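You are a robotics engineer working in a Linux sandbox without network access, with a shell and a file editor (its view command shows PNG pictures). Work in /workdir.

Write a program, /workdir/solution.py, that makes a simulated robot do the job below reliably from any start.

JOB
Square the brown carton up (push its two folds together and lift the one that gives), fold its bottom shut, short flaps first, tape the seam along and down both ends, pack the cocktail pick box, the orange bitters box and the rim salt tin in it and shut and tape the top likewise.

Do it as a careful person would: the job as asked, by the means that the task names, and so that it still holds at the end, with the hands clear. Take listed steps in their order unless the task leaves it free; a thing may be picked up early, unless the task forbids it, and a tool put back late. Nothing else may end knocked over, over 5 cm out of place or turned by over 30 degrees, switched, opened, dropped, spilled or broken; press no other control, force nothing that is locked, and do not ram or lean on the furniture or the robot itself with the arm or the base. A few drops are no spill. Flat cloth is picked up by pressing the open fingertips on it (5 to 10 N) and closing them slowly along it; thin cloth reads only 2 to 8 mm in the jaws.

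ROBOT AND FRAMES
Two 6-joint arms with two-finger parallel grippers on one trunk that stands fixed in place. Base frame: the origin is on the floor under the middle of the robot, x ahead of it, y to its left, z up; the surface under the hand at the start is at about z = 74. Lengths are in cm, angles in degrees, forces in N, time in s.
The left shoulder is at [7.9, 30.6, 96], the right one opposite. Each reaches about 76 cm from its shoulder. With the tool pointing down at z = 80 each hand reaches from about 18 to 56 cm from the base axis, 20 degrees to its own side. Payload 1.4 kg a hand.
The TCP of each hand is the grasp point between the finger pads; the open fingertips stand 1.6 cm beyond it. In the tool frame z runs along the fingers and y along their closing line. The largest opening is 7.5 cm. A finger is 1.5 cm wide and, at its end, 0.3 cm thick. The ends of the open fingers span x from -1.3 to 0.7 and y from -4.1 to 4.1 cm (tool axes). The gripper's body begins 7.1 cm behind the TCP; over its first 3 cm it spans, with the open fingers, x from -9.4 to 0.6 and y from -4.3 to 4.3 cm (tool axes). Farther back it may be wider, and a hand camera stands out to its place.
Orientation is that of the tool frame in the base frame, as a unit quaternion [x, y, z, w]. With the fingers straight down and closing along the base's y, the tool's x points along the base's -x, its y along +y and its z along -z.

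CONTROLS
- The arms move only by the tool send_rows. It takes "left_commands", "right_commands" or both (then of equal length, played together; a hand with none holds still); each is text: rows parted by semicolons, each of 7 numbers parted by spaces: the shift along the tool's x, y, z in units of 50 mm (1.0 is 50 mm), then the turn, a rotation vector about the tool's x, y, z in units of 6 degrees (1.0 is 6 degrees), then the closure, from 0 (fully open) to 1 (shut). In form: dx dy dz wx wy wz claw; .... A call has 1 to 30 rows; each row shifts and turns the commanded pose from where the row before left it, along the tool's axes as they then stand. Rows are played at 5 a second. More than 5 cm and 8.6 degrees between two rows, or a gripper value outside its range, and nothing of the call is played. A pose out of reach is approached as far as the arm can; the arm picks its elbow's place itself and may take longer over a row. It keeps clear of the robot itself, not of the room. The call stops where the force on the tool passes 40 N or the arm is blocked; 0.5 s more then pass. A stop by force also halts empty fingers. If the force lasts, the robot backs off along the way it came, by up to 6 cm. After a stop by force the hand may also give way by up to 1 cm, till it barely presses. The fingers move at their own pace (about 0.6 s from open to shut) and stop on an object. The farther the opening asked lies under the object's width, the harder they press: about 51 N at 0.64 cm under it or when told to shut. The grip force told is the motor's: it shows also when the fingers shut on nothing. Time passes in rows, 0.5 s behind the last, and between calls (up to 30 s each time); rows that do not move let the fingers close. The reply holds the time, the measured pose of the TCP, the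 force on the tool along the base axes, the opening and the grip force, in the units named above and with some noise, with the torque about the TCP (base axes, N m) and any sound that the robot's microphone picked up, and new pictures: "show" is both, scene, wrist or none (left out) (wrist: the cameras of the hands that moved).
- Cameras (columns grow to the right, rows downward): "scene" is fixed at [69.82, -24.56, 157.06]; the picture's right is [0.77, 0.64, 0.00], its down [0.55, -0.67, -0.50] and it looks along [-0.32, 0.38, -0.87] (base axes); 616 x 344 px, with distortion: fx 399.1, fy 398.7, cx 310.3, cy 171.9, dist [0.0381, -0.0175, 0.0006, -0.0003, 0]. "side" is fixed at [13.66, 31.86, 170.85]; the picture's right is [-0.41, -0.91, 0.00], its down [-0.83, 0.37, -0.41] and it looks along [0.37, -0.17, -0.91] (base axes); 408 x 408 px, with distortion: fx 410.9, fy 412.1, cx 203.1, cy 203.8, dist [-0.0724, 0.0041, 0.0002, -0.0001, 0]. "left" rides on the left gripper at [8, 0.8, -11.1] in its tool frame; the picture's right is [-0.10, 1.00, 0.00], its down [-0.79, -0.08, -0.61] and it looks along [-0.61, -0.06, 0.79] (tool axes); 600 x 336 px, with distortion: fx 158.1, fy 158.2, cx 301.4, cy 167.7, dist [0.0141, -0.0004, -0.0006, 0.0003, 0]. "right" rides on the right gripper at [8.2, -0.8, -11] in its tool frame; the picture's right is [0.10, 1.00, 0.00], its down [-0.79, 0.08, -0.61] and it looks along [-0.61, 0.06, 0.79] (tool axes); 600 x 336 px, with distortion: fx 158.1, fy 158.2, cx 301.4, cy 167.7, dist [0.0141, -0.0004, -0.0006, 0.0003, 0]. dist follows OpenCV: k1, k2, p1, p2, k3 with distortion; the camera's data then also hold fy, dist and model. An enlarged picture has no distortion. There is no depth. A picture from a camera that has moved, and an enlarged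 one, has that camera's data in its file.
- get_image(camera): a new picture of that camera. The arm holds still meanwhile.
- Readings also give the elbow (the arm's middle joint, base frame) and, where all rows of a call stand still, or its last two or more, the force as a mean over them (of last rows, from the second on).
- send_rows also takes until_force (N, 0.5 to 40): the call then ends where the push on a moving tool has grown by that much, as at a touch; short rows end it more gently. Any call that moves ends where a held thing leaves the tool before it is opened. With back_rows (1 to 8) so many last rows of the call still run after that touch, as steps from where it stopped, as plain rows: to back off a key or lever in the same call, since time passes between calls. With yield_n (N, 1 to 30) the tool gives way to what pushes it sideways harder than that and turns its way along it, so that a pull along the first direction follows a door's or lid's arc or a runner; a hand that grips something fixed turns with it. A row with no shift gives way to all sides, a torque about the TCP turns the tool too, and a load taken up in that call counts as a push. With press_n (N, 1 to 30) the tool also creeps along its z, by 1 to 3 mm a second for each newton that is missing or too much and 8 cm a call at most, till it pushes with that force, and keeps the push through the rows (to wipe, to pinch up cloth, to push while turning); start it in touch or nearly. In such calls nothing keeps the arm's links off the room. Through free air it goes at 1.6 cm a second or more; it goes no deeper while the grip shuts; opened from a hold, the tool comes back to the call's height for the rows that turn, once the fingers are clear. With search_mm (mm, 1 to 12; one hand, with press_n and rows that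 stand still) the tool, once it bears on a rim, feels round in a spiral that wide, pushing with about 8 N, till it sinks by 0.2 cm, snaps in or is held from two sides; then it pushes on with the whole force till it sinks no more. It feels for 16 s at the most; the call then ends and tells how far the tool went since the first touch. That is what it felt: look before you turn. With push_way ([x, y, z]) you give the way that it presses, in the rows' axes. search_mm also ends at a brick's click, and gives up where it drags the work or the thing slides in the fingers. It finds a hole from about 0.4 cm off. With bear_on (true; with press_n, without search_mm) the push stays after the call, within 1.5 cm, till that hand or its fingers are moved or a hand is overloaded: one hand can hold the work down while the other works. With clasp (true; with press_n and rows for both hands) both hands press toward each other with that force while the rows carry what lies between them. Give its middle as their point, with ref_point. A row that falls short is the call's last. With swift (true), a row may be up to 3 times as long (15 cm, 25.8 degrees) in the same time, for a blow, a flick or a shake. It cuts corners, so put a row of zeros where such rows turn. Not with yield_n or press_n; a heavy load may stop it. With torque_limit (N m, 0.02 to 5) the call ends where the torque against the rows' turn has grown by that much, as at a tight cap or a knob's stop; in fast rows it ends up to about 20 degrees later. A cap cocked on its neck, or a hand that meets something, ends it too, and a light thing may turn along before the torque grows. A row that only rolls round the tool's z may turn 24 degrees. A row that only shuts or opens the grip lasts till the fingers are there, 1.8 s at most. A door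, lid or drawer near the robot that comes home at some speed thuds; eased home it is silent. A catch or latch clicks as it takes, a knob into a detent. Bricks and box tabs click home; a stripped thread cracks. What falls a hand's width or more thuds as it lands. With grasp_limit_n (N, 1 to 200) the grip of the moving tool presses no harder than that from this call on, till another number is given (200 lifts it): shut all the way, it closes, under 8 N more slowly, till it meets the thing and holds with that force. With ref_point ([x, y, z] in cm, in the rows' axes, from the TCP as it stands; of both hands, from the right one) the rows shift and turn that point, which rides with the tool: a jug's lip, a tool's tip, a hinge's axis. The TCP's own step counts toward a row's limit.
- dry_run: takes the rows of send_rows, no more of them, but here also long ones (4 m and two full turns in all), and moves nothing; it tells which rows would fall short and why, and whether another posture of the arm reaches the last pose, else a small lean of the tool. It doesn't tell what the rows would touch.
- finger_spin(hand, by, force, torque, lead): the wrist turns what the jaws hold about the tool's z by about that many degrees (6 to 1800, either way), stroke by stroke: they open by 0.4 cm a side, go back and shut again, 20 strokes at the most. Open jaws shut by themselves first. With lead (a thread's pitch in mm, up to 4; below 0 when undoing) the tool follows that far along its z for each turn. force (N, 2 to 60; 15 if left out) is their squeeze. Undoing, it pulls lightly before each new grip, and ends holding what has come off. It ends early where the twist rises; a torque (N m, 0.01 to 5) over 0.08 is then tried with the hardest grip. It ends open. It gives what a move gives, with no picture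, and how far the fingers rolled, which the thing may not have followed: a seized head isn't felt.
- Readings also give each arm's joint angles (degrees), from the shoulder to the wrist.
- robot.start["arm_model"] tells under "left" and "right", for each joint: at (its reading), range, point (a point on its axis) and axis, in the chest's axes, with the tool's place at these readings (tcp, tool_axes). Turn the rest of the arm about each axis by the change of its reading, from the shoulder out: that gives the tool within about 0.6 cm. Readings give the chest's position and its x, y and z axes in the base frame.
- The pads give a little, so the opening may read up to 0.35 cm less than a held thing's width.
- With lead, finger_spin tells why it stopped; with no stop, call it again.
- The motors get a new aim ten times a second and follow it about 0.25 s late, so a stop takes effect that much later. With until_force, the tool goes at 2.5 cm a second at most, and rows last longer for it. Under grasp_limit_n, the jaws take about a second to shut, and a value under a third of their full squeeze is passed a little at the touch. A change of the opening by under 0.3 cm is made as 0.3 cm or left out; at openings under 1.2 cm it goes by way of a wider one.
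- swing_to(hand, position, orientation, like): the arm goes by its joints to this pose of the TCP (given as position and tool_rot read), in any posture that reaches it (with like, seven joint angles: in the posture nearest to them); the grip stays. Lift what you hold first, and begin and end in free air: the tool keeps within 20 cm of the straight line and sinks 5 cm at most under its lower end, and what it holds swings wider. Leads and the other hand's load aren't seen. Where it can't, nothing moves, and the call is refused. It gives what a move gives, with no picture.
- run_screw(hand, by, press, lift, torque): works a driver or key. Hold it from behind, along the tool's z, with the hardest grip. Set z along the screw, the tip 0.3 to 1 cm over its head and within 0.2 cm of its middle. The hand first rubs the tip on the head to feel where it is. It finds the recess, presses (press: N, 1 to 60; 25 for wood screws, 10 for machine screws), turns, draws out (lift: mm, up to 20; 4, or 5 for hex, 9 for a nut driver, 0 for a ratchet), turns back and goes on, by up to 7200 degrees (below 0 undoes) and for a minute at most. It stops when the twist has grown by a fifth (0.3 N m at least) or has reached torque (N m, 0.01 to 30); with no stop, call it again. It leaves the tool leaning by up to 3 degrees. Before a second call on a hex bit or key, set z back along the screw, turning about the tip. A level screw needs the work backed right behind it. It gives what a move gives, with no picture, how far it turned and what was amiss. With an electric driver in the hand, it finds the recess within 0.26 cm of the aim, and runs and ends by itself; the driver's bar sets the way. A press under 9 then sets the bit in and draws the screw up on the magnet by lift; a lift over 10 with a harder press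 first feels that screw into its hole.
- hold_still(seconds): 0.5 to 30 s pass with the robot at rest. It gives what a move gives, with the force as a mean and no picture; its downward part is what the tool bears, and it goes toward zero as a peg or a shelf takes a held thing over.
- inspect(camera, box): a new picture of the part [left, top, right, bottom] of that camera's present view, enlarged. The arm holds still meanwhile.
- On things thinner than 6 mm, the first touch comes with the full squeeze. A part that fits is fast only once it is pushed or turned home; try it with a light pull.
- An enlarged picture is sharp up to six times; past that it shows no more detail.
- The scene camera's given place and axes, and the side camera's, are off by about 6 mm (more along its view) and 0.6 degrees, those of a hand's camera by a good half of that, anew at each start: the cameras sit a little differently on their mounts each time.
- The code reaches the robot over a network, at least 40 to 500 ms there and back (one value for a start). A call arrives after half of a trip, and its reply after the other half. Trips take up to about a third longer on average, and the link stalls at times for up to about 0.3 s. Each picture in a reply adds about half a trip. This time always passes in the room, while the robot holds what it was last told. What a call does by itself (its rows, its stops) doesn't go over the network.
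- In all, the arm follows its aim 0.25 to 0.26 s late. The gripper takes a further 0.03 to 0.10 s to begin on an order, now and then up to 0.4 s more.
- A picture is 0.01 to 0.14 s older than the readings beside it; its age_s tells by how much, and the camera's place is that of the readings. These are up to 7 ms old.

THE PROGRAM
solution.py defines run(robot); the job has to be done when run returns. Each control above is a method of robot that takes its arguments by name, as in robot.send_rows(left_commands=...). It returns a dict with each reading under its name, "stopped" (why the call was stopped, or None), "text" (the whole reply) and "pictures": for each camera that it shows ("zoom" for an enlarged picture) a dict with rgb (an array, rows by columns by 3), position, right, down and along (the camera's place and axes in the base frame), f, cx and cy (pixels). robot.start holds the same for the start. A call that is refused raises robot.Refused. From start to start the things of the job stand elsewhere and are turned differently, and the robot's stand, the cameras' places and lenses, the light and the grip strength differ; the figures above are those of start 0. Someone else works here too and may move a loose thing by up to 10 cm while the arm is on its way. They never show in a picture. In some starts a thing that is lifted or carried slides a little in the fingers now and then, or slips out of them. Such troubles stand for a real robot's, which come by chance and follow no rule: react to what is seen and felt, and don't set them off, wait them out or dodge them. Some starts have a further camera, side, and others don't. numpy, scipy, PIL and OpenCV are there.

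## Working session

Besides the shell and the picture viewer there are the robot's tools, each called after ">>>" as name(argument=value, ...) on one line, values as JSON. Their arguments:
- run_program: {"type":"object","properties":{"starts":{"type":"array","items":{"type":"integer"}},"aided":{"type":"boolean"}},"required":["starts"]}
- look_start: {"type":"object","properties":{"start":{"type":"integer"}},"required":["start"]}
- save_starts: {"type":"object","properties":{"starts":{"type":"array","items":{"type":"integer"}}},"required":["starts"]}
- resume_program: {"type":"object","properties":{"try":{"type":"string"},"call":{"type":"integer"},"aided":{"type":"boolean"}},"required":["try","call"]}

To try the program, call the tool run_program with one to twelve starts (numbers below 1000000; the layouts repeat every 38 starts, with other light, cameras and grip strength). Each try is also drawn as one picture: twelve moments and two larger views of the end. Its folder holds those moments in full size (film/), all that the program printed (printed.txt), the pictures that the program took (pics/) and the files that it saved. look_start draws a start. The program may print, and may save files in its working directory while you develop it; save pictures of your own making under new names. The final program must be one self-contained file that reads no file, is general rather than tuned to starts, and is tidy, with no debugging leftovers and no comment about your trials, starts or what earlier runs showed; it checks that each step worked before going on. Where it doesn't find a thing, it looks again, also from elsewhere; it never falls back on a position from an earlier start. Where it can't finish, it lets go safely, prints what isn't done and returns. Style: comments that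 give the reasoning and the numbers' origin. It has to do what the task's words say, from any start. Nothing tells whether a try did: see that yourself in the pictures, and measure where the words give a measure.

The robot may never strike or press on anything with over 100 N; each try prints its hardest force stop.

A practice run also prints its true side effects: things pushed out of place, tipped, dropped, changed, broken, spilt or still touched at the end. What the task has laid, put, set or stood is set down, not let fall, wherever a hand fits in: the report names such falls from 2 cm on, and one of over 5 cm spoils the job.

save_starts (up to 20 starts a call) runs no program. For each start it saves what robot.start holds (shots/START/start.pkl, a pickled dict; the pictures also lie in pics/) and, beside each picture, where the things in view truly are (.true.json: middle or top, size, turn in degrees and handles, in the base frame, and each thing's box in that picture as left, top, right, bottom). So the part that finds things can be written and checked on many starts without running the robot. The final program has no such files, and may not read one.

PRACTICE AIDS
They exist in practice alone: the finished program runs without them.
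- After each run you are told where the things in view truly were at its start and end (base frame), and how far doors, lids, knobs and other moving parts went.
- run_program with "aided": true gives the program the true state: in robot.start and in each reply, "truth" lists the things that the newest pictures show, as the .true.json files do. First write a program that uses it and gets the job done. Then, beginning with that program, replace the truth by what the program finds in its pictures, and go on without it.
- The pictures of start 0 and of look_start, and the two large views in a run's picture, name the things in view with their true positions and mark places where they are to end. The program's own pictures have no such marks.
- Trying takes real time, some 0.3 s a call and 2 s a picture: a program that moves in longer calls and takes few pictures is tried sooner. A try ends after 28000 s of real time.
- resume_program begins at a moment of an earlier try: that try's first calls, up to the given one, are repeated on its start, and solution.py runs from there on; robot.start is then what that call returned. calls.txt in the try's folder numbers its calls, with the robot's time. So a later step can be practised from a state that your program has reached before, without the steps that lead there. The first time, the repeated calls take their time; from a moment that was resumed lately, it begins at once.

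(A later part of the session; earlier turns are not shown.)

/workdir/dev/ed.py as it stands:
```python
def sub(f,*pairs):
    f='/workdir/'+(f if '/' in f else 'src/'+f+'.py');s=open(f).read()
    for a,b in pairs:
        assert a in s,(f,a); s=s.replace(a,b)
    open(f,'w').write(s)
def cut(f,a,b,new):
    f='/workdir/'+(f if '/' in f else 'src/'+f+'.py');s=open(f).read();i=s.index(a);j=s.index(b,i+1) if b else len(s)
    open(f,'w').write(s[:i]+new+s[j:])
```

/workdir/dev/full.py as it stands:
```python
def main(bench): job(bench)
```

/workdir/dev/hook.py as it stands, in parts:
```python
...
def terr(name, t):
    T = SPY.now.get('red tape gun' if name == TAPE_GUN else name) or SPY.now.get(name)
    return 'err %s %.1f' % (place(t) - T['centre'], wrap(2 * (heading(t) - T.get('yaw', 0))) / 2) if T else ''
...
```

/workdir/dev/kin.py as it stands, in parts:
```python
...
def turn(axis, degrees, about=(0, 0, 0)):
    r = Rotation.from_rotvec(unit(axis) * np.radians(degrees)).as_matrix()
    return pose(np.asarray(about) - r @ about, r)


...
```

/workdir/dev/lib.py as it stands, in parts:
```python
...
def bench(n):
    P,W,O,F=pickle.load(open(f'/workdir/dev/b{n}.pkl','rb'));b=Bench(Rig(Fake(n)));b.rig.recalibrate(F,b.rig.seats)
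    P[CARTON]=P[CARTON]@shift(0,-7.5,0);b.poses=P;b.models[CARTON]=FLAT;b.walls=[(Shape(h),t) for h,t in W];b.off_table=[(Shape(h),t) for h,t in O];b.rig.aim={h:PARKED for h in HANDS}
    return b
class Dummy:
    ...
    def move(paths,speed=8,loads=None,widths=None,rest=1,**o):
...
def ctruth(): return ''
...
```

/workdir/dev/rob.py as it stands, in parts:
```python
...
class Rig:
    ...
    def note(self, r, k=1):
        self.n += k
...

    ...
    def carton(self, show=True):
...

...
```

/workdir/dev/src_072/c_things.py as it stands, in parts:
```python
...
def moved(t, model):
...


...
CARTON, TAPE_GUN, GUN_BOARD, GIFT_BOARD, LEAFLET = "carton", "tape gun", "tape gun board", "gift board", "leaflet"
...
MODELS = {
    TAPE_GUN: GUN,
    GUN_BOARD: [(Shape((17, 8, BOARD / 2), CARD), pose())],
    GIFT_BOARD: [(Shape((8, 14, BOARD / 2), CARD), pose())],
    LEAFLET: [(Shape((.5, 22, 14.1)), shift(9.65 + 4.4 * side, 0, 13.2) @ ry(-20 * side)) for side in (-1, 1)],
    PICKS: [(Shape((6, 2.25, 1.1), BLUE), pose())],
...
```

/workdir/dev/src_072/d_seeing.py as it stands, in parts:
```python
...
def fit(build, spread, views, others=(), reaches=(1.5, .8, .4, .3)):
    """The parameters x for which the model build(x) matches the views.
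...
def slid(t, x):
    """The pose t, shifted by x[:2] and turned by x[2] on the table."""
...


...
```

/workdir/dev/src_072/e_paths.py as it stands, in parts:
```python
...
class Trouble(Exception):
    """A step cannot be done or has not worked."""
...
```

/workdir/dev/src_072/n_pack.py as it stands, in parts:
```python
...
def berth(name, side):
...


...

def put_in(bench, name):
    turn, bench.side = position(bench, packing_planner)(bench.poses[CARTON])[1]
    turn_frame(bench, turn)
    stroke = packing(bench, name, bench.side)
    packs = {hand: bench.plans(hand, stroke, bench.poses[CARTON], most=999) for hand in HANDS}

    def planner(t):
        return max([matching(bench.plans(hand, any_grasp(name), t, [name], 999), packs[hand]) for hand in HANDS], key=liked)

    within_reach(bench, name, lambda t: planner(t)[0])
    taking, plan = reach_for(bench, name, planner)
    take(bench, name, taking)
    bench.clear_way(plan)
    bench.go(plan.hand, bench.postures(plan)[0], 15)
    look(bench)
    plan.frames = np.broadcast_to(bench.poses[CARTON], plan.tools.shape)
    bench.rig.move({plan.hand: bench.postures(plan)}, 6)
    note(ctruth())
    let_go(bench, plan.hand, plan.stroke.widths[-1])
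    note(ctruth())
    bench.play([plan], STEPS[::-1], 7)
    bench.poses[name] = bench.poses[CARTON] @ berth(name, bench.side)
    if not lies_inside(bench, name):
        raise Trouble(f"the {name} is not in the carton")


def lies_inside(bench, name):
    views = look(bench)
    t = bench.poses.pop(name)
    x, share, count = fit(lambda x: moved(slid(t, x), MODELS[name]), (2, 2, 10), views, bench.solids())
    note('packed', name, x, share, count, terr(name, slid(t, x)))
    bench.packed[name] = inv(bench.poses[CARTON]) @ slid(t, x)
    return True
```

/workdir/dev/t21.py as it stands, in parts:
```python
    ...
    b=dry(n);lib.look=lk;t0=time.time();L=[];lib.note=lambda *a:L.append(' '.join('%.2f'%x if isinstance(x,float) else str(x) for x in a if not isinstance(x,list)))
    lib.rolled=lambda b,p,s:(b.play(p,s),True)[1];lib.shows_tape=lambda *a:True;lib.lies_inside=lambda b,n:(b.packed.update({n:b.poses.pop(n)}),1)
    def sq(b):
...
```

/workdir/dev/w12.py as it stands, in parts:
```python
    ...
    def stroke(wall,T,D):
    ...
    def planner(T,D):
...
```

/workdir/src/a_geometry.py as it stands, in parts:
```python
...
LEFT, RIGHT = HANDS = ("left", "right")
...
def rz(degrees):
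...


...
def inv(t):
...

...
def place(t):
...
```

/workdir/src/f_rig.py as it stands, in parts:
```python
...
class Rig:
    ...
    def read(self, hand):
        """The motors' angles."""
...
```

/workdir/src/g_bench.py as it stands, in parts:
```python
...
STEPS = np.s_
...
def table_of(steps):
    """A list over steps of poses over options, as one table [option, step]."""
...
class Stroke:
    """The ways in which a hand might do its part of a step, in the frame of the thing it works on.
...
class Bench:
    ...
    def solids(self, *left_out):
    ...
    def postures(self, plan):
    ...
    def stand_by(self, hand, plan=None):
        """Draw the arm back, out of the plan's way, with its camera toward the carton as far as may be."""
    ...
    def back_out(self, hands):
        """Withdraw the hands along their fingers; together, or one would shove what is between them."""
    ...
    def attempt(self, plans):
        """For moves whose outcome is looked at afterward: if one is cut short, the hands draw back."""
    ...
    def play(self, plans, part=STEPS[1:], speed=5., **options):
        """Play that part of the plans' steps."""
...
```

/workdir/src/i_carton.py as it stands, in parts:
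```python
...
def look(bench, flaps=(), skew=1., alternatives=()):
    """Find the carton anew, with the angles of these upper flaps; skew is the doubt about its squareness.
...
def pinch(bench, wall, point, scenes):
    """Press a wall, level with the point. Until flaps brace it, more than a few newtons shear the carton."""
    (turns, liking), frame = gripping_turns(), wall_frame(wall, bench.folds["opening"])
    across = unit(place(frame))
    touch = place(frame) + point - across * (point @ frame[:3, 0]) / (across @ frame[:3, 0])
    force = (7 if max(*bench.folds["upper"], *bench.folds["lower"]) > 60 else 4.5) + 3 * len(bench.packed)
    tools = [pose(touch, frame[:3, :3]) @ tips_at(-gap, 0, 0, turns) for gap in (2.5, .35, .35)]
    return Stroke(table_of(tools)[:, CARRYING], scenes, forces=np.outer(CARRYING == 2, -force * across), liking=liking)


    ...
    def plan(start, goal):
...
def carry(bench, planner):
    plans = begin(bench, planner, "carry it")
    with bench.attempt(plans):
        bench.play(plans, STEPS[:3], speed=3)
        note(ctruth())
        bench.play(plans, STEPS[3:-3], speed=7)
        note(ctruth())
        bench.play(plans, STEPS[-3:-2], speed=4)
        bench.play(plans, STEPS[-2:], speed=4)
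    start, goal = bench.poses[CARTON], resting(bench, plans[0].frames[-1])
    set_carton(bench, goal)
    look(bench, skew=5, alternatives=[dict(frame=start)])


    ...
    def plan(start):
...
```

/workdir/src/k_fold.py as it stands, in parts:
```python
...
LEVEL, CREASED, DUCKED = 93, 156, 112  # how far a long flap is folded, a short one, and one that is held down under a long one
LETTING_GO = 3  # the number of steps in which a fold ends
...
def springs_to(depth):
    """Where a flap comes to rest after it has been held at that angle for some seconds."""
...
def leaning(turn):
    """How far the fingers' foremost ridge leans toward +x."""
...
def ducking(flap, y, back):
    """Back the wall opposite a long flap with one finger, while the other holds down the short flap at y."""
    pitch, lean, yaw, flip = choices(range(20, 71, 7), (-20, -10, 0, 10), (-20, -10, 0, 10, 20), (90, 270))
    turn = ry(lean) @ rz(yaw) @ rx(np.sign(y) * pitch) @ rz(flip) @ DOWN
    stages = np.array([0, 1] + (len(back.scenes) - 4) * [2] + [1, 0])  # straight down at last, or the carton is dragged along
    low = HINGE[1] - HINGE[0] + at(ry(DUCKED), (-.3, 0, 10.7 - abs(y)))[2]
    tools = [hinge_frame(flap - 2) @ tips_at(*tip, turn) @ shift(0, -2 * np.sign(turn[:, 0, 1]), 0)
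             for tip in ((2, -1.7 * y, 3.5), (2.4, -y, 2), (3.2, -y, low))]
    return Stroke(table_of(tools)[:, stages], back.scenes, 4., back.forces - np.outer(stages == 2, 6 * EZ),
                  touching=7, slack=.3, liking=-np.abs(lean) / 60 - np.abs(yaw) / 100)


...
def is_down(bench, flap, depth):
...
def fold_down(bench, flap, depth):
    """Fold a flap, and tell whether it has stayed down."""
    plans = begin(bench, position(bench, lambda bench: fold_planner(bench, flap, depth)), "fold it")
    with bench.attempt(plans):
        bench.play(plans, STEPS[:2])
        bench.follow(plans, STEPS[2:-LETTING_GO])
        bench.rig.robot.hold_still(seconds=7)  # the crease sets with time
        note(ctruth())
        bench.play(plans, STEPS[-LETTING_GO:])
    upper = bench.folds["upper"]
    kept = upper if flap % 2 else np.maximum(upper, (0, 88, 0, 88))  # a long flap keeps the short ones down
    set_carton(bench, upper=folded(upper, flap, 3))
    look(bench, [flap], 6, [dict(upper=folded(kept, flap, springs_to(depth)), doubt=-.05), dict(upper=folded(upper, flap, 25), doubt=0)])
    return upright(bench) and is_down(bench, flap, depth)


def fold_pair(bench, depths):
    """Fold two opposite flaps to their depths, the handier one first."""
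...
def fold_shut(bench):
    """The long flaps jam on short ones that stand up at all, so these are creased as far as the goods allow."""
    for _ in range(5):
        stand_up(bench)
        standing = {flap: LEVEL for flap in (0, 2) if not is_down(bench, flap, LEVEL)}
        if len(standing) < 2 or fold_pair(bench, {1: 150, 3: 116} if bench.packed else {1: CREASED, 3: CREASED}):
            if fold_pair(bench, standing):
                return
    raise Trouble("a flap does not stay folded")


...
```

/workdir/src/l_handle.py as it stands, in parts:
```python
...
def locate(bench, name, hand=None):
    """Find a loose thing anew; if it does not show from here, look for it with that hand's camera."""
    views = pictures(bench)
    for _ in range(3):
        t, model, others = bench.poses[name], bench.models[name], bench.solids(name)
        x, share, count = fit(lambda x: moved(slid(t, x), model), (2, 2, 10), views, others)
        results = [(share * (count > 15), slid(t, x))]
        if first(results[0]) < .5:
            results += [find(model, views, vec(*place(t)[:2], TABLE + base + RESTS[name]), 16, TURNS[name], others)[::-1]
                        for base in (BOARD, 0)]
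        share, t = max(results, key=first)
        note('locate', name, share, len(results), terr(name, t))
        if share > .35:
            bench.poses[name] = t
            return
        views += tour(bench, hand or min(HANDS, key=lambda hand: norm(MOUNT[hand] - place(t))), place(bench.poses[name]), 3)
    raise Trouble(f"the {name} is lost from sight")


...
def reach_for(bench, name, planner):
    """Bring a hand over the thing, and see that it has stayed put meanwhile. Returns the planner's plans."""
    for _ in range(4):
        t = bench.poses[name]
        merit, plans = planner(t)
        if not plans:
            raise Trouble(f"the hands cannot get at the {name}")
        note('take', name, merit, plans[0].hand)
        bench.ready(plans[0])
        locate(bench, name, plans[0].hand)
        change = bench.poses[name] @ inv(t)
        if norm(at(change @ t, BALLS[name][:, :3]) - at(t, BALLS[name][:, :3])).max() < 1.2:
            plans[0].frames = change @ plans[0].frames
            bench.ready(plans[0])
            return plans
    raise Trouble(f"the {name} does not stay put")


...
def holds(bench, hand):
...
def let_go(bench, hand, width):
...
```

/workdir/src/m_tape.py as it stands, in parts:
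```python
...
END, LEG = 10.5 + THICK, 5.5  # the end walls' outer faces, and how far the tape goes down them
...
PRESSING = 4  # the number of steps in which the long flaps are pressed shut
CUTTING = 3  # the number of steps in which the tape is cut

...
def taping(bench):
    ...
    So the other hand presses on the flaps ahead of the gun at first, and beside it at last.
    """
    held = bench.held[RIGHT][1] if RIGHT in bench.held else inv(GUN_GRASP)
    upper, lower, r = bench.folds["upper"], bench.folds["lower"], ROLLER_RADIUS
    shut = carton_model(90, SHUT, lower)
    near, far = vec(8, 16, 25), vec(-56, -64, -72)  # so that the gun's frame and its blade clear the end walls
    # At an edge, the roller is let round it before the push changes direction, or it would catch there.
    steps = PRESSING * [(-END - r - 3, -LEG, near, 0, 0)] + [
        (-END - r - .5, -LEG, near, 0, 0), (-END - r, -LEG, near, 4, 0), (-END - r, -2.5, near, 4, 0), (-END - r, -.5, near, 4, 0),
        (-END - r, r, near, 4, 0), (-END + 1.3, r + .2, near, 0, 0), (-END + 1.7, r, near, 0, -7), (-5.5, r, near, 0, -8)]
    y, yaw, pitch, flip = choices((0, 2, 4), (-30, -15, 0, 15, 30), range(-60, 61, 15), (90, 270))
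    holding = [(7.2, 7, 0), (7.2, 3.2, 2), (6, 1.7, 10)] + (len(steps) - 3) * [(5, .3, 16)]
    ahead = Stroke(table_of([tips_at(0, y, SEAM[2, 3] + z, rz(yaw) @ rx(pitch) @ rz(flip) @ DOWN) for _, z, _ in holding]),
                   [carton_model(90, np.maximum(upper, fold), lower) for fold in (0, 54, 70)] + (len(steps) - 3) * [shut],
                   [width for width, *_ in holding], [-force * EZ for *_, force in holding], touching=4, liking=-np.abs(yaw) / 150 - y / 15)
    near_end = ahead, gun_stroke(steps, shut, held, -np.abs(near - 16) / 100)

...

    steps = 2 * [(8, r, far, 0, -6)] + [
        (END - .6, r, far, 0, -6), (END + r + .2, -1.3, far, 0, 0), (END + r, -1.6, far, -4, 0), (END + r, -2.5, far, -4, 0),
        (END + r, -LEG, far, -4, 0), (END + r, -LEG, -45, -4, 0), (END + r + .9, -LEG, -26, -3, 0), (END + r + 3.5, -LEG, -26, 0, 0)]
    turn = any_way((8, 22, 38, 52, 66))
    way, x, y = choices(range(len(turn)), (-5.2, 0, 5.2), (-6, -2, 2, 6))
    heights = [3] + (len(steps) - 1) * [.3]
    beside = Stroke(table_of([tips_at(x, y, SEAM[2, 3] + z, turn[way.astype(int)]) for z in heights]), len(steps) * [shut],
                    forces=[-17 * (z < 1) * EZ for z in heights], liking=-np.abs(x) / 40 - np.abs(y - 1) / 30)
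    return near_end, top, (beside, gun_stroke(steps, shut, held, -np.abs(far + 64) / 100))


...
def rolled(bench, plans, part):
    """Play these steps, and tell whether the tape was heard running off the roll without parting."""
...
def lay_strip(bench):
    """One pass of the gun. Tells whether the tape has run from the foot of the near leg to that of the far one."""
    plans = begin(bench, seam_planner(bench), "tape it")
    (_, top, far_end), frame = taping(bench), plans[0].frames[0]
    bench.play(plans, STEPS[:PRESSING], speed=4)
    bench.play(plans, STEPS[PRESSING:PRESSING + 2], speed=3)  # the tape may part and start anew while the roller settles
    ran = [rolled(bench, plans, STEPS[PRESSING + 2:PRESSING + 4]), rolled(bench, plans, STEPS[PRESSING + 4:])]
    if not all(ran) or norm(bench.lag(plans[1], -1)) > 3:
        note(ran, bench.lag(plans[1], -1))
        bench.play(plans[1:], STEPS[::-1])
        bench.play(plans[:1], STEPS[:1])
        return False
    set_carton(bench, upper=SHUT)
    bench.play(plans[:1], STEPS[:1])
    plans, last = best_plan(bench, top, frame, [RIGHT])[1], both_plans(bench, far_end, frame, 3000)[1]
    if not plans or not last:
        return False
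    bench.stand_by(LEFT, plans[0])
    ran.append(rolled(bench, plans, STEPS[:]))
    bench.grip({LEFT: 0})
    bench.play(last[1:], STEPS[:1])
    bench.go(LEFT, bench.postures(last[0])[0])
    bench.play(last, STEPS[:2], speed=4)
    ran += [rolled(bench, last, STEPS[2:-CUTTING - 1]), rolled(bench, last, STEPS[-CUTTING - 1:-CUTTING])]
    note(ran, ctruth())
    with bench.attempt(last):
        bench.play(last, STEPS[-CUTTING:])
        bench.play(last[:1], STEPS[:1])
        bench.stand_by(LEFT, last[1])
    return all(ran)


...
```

View /workdir/view/p.png

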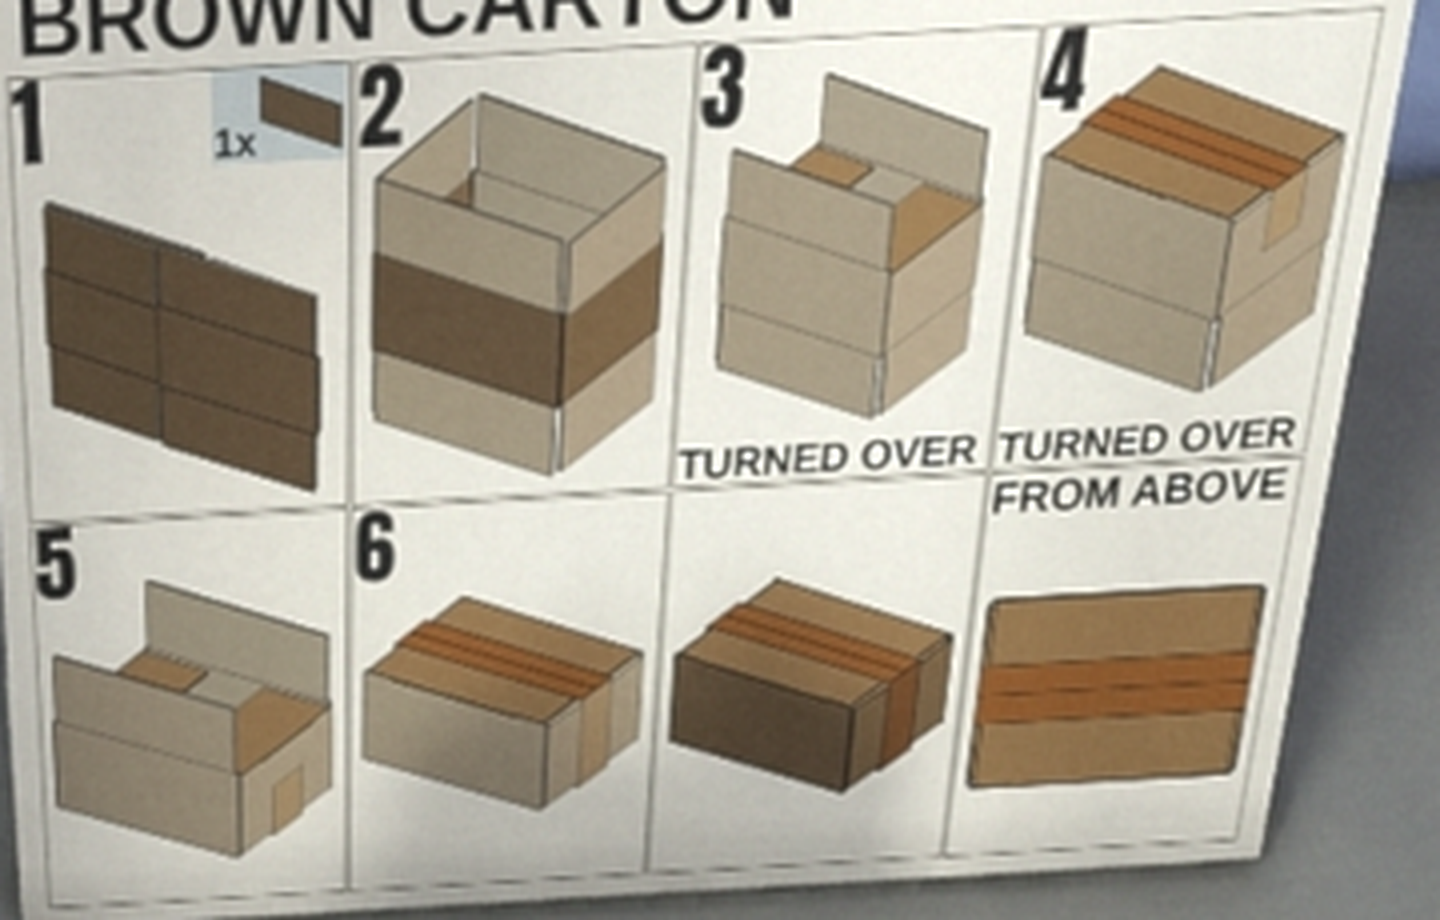

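```bash
cd /workdir/dev; ./R 075_start29 s10 1250 1254; cat > e_tmp.py <<'E'
from ed import *
sub('i_carton',('''+ 3 * len(bench.packed)''','''+ 1.2 * len(bench.packed)'''),
('''Until flaps brace it, more than a few newtons shear the carton."""''','''Until flaps brace it, more than a few newtons shear the carton.

    From about 15 N on, the fingertips dig into the card and the wrists give way sideways.
    """'''),
('''    for _ in range(4):
        frame = bench.poses[CARTON]
        merit, plans = planner(frame)''','''    for _ in range(3):
        frame = bench.poses[CARTON]
        merit, plans = planner(frame)'''),
('''            return plans
    raise Trouble("the carton does not stay put")''','''            return plans
        bench.back_out([plan.hand for plan in plans])
    raise Trouble("the carton does not stay put")'''))
sub('k_fold',('''    stages = np.array([0, 1] + (len(back''','''    turn = turn[leaning(rz(np.sign(y) * 90) @ turn) < 71]  # or the finger would come to rest on the short flap's hinge
    stages = np.array([0, 1] + (len(back'''),
('''"fold it")
    with''','''"fold it")
    doubt = .1
    with'''),
('''        note(ctruth())
        bench.play(plans, STEPS[-LETTING_GO:])''','''        note(ctruth())
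        doubt = -.05
        bench.play(plans, STEPS[-LETTING_GO:])'''),
('''springs_to(depth)), doubt=-.05)''','''springs_to(depth)), doubt=doubt)'''),
('''        standing = {flap: LEVEL for flap in (0, 2) if not is_down(bench, flap, LEVEL)}
        if len(standing) < 2 or fold_pair(bench, {1: 150, 3: 116} if bench.packed else {1: CREASED, 3: CREASED}):
            if fold_pair(bench, standing):
                return
''','''        short, upper = {1: 150, 3: 116} if bench.packed else {1: CREASED, 3: CREASED}, bench.folds["upper"]
        covered = max(upper[::2]) > 12 and all(is_down(bench, *fold) for fold in short.items())
        if covered or fold_pair(bench, short):
            if fold_pair(bench, {flap: LEVEL for flap in (0, 2) if not is_down(bench, flap, LEVEL)}):
                return
'''))
sub('m_tape',('''(-END - r, -2.5, near, 4, 0), (-END - r, -.5''','''(-END - r, -3.7, near, 4, 0), (-END - r, -.5'''),
('''    bench.play(plans, STEPS[PRESSING:PRESSING + 2], speed=3)  # the tape may part and start anew while the roller settles
    ran = [rolled(bench, plans, STEPS[PRESSING + 2:PRESSING + 4])''','''    bench.play(plans, STEPS[PRESSING:PRESSING + 3], speed=3)  # the tape parts and starts anew where it leaves the bottom's strip
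    ran = [rolled(bench, plans, STEPS[PRESSING + 3:PRESSING + 4])'''))
E
python3 e_tmp.py; ./B full.py; (timeout 3000 python3 t21.py 0 > /tmp/d0.txt 2>&1 &); V=1 python3 t21.py 0 26 29 30 | sed 's/.*<4/<4/'
```

```text
1250 [-9.  -0.4  0.6] lean 55 [0 2 0] L [-1.7  3.3  2.9] [-1  0  1] gun [-0.8  0.   0.5] 89 C 47.5 4.3 79.2 
1251 [-9.  -0.4  0.6] lean 55 [-1  2  0] L [-2.8  3.3 -0.5] [-8  8 27] gun [-0.8  0.   0.5] 89 C 47.5 4.3 79.2 
1252 [-11.8  -0.3  -2.1] lean 57 [-3  0 -2] L [-2.5  3.2 -0.5] [-7  4 25] gun [-1.1  0.   0.4] 89 C 47.6 4.0 79.2 rip, rip
1253 [-11.8  -0.3  -5. ] lean 57 [-3  0 -3] L [-2.5  3.2 -0.5] [-6  4 25] gun [-1.1  0.1  0.4] 89 C 47.6 4.0 79.2 
1254 [-16.2   1.2  -5.4] lean 26 [ 1  0 -3] L [-2.5  3.2 -0.5] [-6  5 25] gun [-0.4 -0.1  0.6] 90 C 47.7 4.0 79.2 rip, snapTraceback (most recent call last):
  File "/workdir/dev/t21.py", line 15, in <module>
    (sq if i==1 else f)(b);L.append('<%d %.0fs>'%(i,time.time()-t0))
    ~~~~~~~~~~~~~~~~~~~^^^
  File "/workdir/src/k_fold.py", line 152, in fold_shut
    if fold_pair(bench, {flap: LEVEL for flap in (0, 2) if not is_down(bench, flap, LEVEL)}):
       ~~~~~~~~~^^^^^^^^^^^^^^^^^^^^^^^^^^^^^^^^^^^^^^^^^^^^^^^^^^^^^^^^^^^^^^^^^^^^^^^^^^^^
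  File "/workdir/src/k_fold.py", line 141, in fold_pair
    flaps = sorted(depths, key=lambda flap: (flap == tight) / 2 - fold_planner(bench, flap, depths[flap])(bench.poses[CARTON])[0])
  File "/workdir/src/k_fold.py", line 141, in <lambda>
    flaps = sorted(depths, key=lambda flap: (flap == tight) / 2 - fold_planner(bench, flap, depths[flap])(bench.poses[CARTON])[0])
                                                                  ~~~~~~~~~~~~^^^^^^^^^^^^^^^^^^^^^^^^^^^
  File "/workdir/src/k_fold.py", line 112, in fold_planner
    back = ducking(flap, y, back)
  File "/workdir/src/k_fold.py", line 84, in ducking
    return Stroke(table_of(tools)[:, stages], back.scenes, 4., back.forces - np.outer(stages == 2, 6 * EZ),
                  touching=7, slack=.3, liking=-np.abs(lean) / 60 - np.abs(yaw) / 100)
  File "/workdir/src/g_bench.py", line 61, in __init__
    self.tools, self.merit, self.liking = tools[keep], merit[keep], (np.zeros(options) + liking)[keep]
                                                                     ~~~~~~~~~~~~~~~~~~^~~~~~~~
ValueError: operands could not be broadcast together with shapes (157,) (320,) 
```

```bash
cd /workdir/dev; pkill -f t21.py; cat > e_tmp.py <<'E'
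from ed import *
sub('k_fold',('''    turn = turn[leaning(rz(np.sign(y) * 90) @ turn) < 71]  # or''','''    steep = leaning(rz(np.sign(y) * 90) @ turn) < 71  # or'''),
('''Stroke(table_of(tools)[:, stages], back.scenes''','''Stroke(table_of(tools)[steep][:, stages], back.scenes'''),
('''liking=-np.abs(lean) / 60 - np.abs(yaw) / 100)''','''liking=(-np.abs(lean) / 60 - np.abs(yaw) / 100)[steep])'''))
sub('m_tape',('''[-17 * (z < 1)''','''[-14 * (z < 1)'''),
('''CUTTING = 3  # the number of steps in which the tape is cut''','''CUTTING = 4  # the number of steps in which the far leg is finished and the tape is cut'''),
('''    ran += [rolled(bench, last, STEPS[2:-CUTTING - 1]), rolled(bench, last, STEPS[-CUTTING - 1:-CUTTING])]
    note(ran, ctruth())
    with bench.attempt(last):
        bench.play(last, STEPS[-CUTTING:])
''','''    ran.append(rolled(bench, last, STEPS[2:-CUTTING]))
    note(ran, ctruth())
    with bench.attempt(last):
        rolled(bench, last, STEPS[-CUTTING:])
'''),
('''        bench.stand_by(LEFT, last[1])
    return all(ran)''','''        bench.stand_by(LEFT, last[1])
    return all(ran) and bench.rig.heard.startswith("rip")'''))
s=open('../src/n_pack.py').read()
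a=s.index('def put_in(');s=s[:a]+s[a:s.index("    bench.rig.move({plan.hand: bench.postures(plan)}, 6)")].replace('def put_in(','def lower_in(')+'''    bench.rig.move({plan.hand: bench.postures(plan)}, 6)
    if not holds(bench, plan.hand):
        raise Trouble(f"the {name} has slipped")
    let_go(bench, plan.hand, plan.stroke.widths[-1])
    bench.poses[name] = t = bench.poses[CARTON] @ berth(name, bench.side)
    bench.play([plan], STEPS[::-1], 7)
    _, share, count = fit(lambda x: moved(slid(t, x), MODELS[name]), (2, 2, 10), look(bench), bench.solids(name))
    note('packed', name, share, count, terr(name, t))
    if count > 30 and share < .2:  # mostly, the walls hide much of it
        locate(bench, name)


def put_in(bench, name):
    def inside():
        return (np.abs(place(inv(bench.poses[CARTON]) @ bench.poses[name])) < (7.5, 10.5, 9)).all()

    if not inside():
        lower_in(bench, name)
    if not inside():
        raise Trouble(f"the {name} is not in the carton")
    bench.packed[name] = bench.poses.pop(name)
'''
open('../src/n_pack.py','w').write(s)
E
python3 e_tmp.py; sed -i 's/lib.lies_inside=.*/lib.fit=lambda *a:(0,1,0);lib.terr=lambda *a:""/' t21.py; grep -n "ctruth\|terr" lib.py | head -3; ./B full.py; (timeout 3000 python3 t21.py 0 > /tmp/d0.txt 2>&1 &); V=1 python3 t21.py 0 26 29 30 | sed 's/.*<4/<4/'
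```

```text
75:def ctruth(): return ''
26 square .57|<1 0s>|carry 1|fold .69|fold .56|fold 1|fold 1|<2 3s>|fetch gun -1 1 . . . 59.99|take gun 1 right|pos -1 .90 41. 9. 80 0|carry 1|pos -1 .90 41. 9. 80 40|carry 1|take gun 1 right|it .90|take gun 1 right|it .90|take gun 1 right|it .90|TROUBLE'THE TAPE DOES NOT STICK' 12s
29 square .86|<1 0s>|carry 1|fold .69|fold .56|fold 1|fold 1|<2 2s>|fetch gun -1 1 . . . 29.99|take gun 1 right|pos -1 .59 41. 6. 75 -5|carry 1|pos -1 .71 41. 3. 75 35|carry 1|take gun 1 right|it .71|take gun 1 right|it .71|take gun 1 right|it .71|TROUBLE'THE TAPE DOES NOT STICK' 15s
30 square 1|<1 0s>|carry 1|fold .56|pos .21 .69 44. 9. -3 -3|carry 1|fold .69|fold 1|fold 1|<2 3s>|fetch gun -1 .83 . . . -45.0|take gun 1 right|pos -1 1 44. 6. 67 -3|carry .60|take gun .83 right|it 1|take gun .83 right|it 1|take gun .83 right|it 1|TROUBLE'THE TAPE DOES NOT STICK' 10s
```

```bash
cd /workdir/dev; pkill -f t21.py; sed -i 's/lib.rolled=lambda b,p,s:(b.play(p,s),True)\[1\];/b.rig.heard="rip";&/' t21.py; (timeout 5000 python3 t21.py 0 > /tmp/d0.txt 2>&1 &); V=1 python3 t21.py 0 26 29 30 | sed 's/.*<4/<4/';  (timeout 5000 python3 t21.py 1 > /tmp/d1.txt 2>&1 &)
```

```text
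<4 11s>|pos -1 .64 44. 9. 0 60|carry 1|take cocktail pick box .79 left|packed cocktail pick box 1 0 |<5 18s>|fetch orange bitters box -1 .44 2. -2. . .0|take orange bitters box .64 left|take orange bitters box .44 left|packed orange bitters box 1 0 |<6 29s>|take rim salt tin .65 left|packed rim salt tin 1 0 |<7 29s>|fold 1|fold .68|fold 1|fold 1|<8 31s>|pos -1 .89 44. -3. 50 0|carry 1|take gun 1 right|it .89|<9 37s>|take gun 1 right|<10 37s> 37s
<4 14s>|pos .28 .61 41. 6. -5 65|carry .66|fetch cocktail pick box -1 .78 -14  -8  -.9 .0|take cocktail pick box 1 left|take cocktail pick box .78 left|packed cocktail pick box 1 0 |<5 28s>|fetch orange bitters box -1 .44 -2. . . .0|take orange bitters box 1 left|take orange bitters box .44 left|packed orange bitters box 1 0 |<6 34s>|take rim salt tin .61 left|packed rim salt tin 1 0 |<7 34s>|fold 1|fold .60|fold 1|fold .73|<8 36s>|pos -1 .94 44. 6. 65 -5|carry .36|take gun 1 right|it .94|<9 40s>|take gun 1 right|<10 40s> 40s
<4 9s>|pos -1 .63 41. 9. -3 67|carry 1|pos -1 .65 41. 12. 2 32|carry 1|fetch cocktail pick box -1 .79 -14  -6  -.9 6.00|take cocktail pick box .98 left|take cocktail pick box .79 left|packed cocktail pick box 1 0 |<5 20s>|fetch orange bitters box -1 .48 -2. . . 3.00|take orange bitters box 1 left|take orange bitters box .48 left|packed orange bitters box 1 0 |<6 26s>|take rim salt tin .65 left|packed rim salt tin 1 0 |<7 26s>|fold 1|fold .60|fold 1|fold 1|<8 28s>|pos -1 .98 44. 9. 72 2|carry 1|pos -1 .69 47. 9. 67 37|carry 1|take gun .83 right|it .69|<9 34s>|take gun 1 right|<10 34s> 34s
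```

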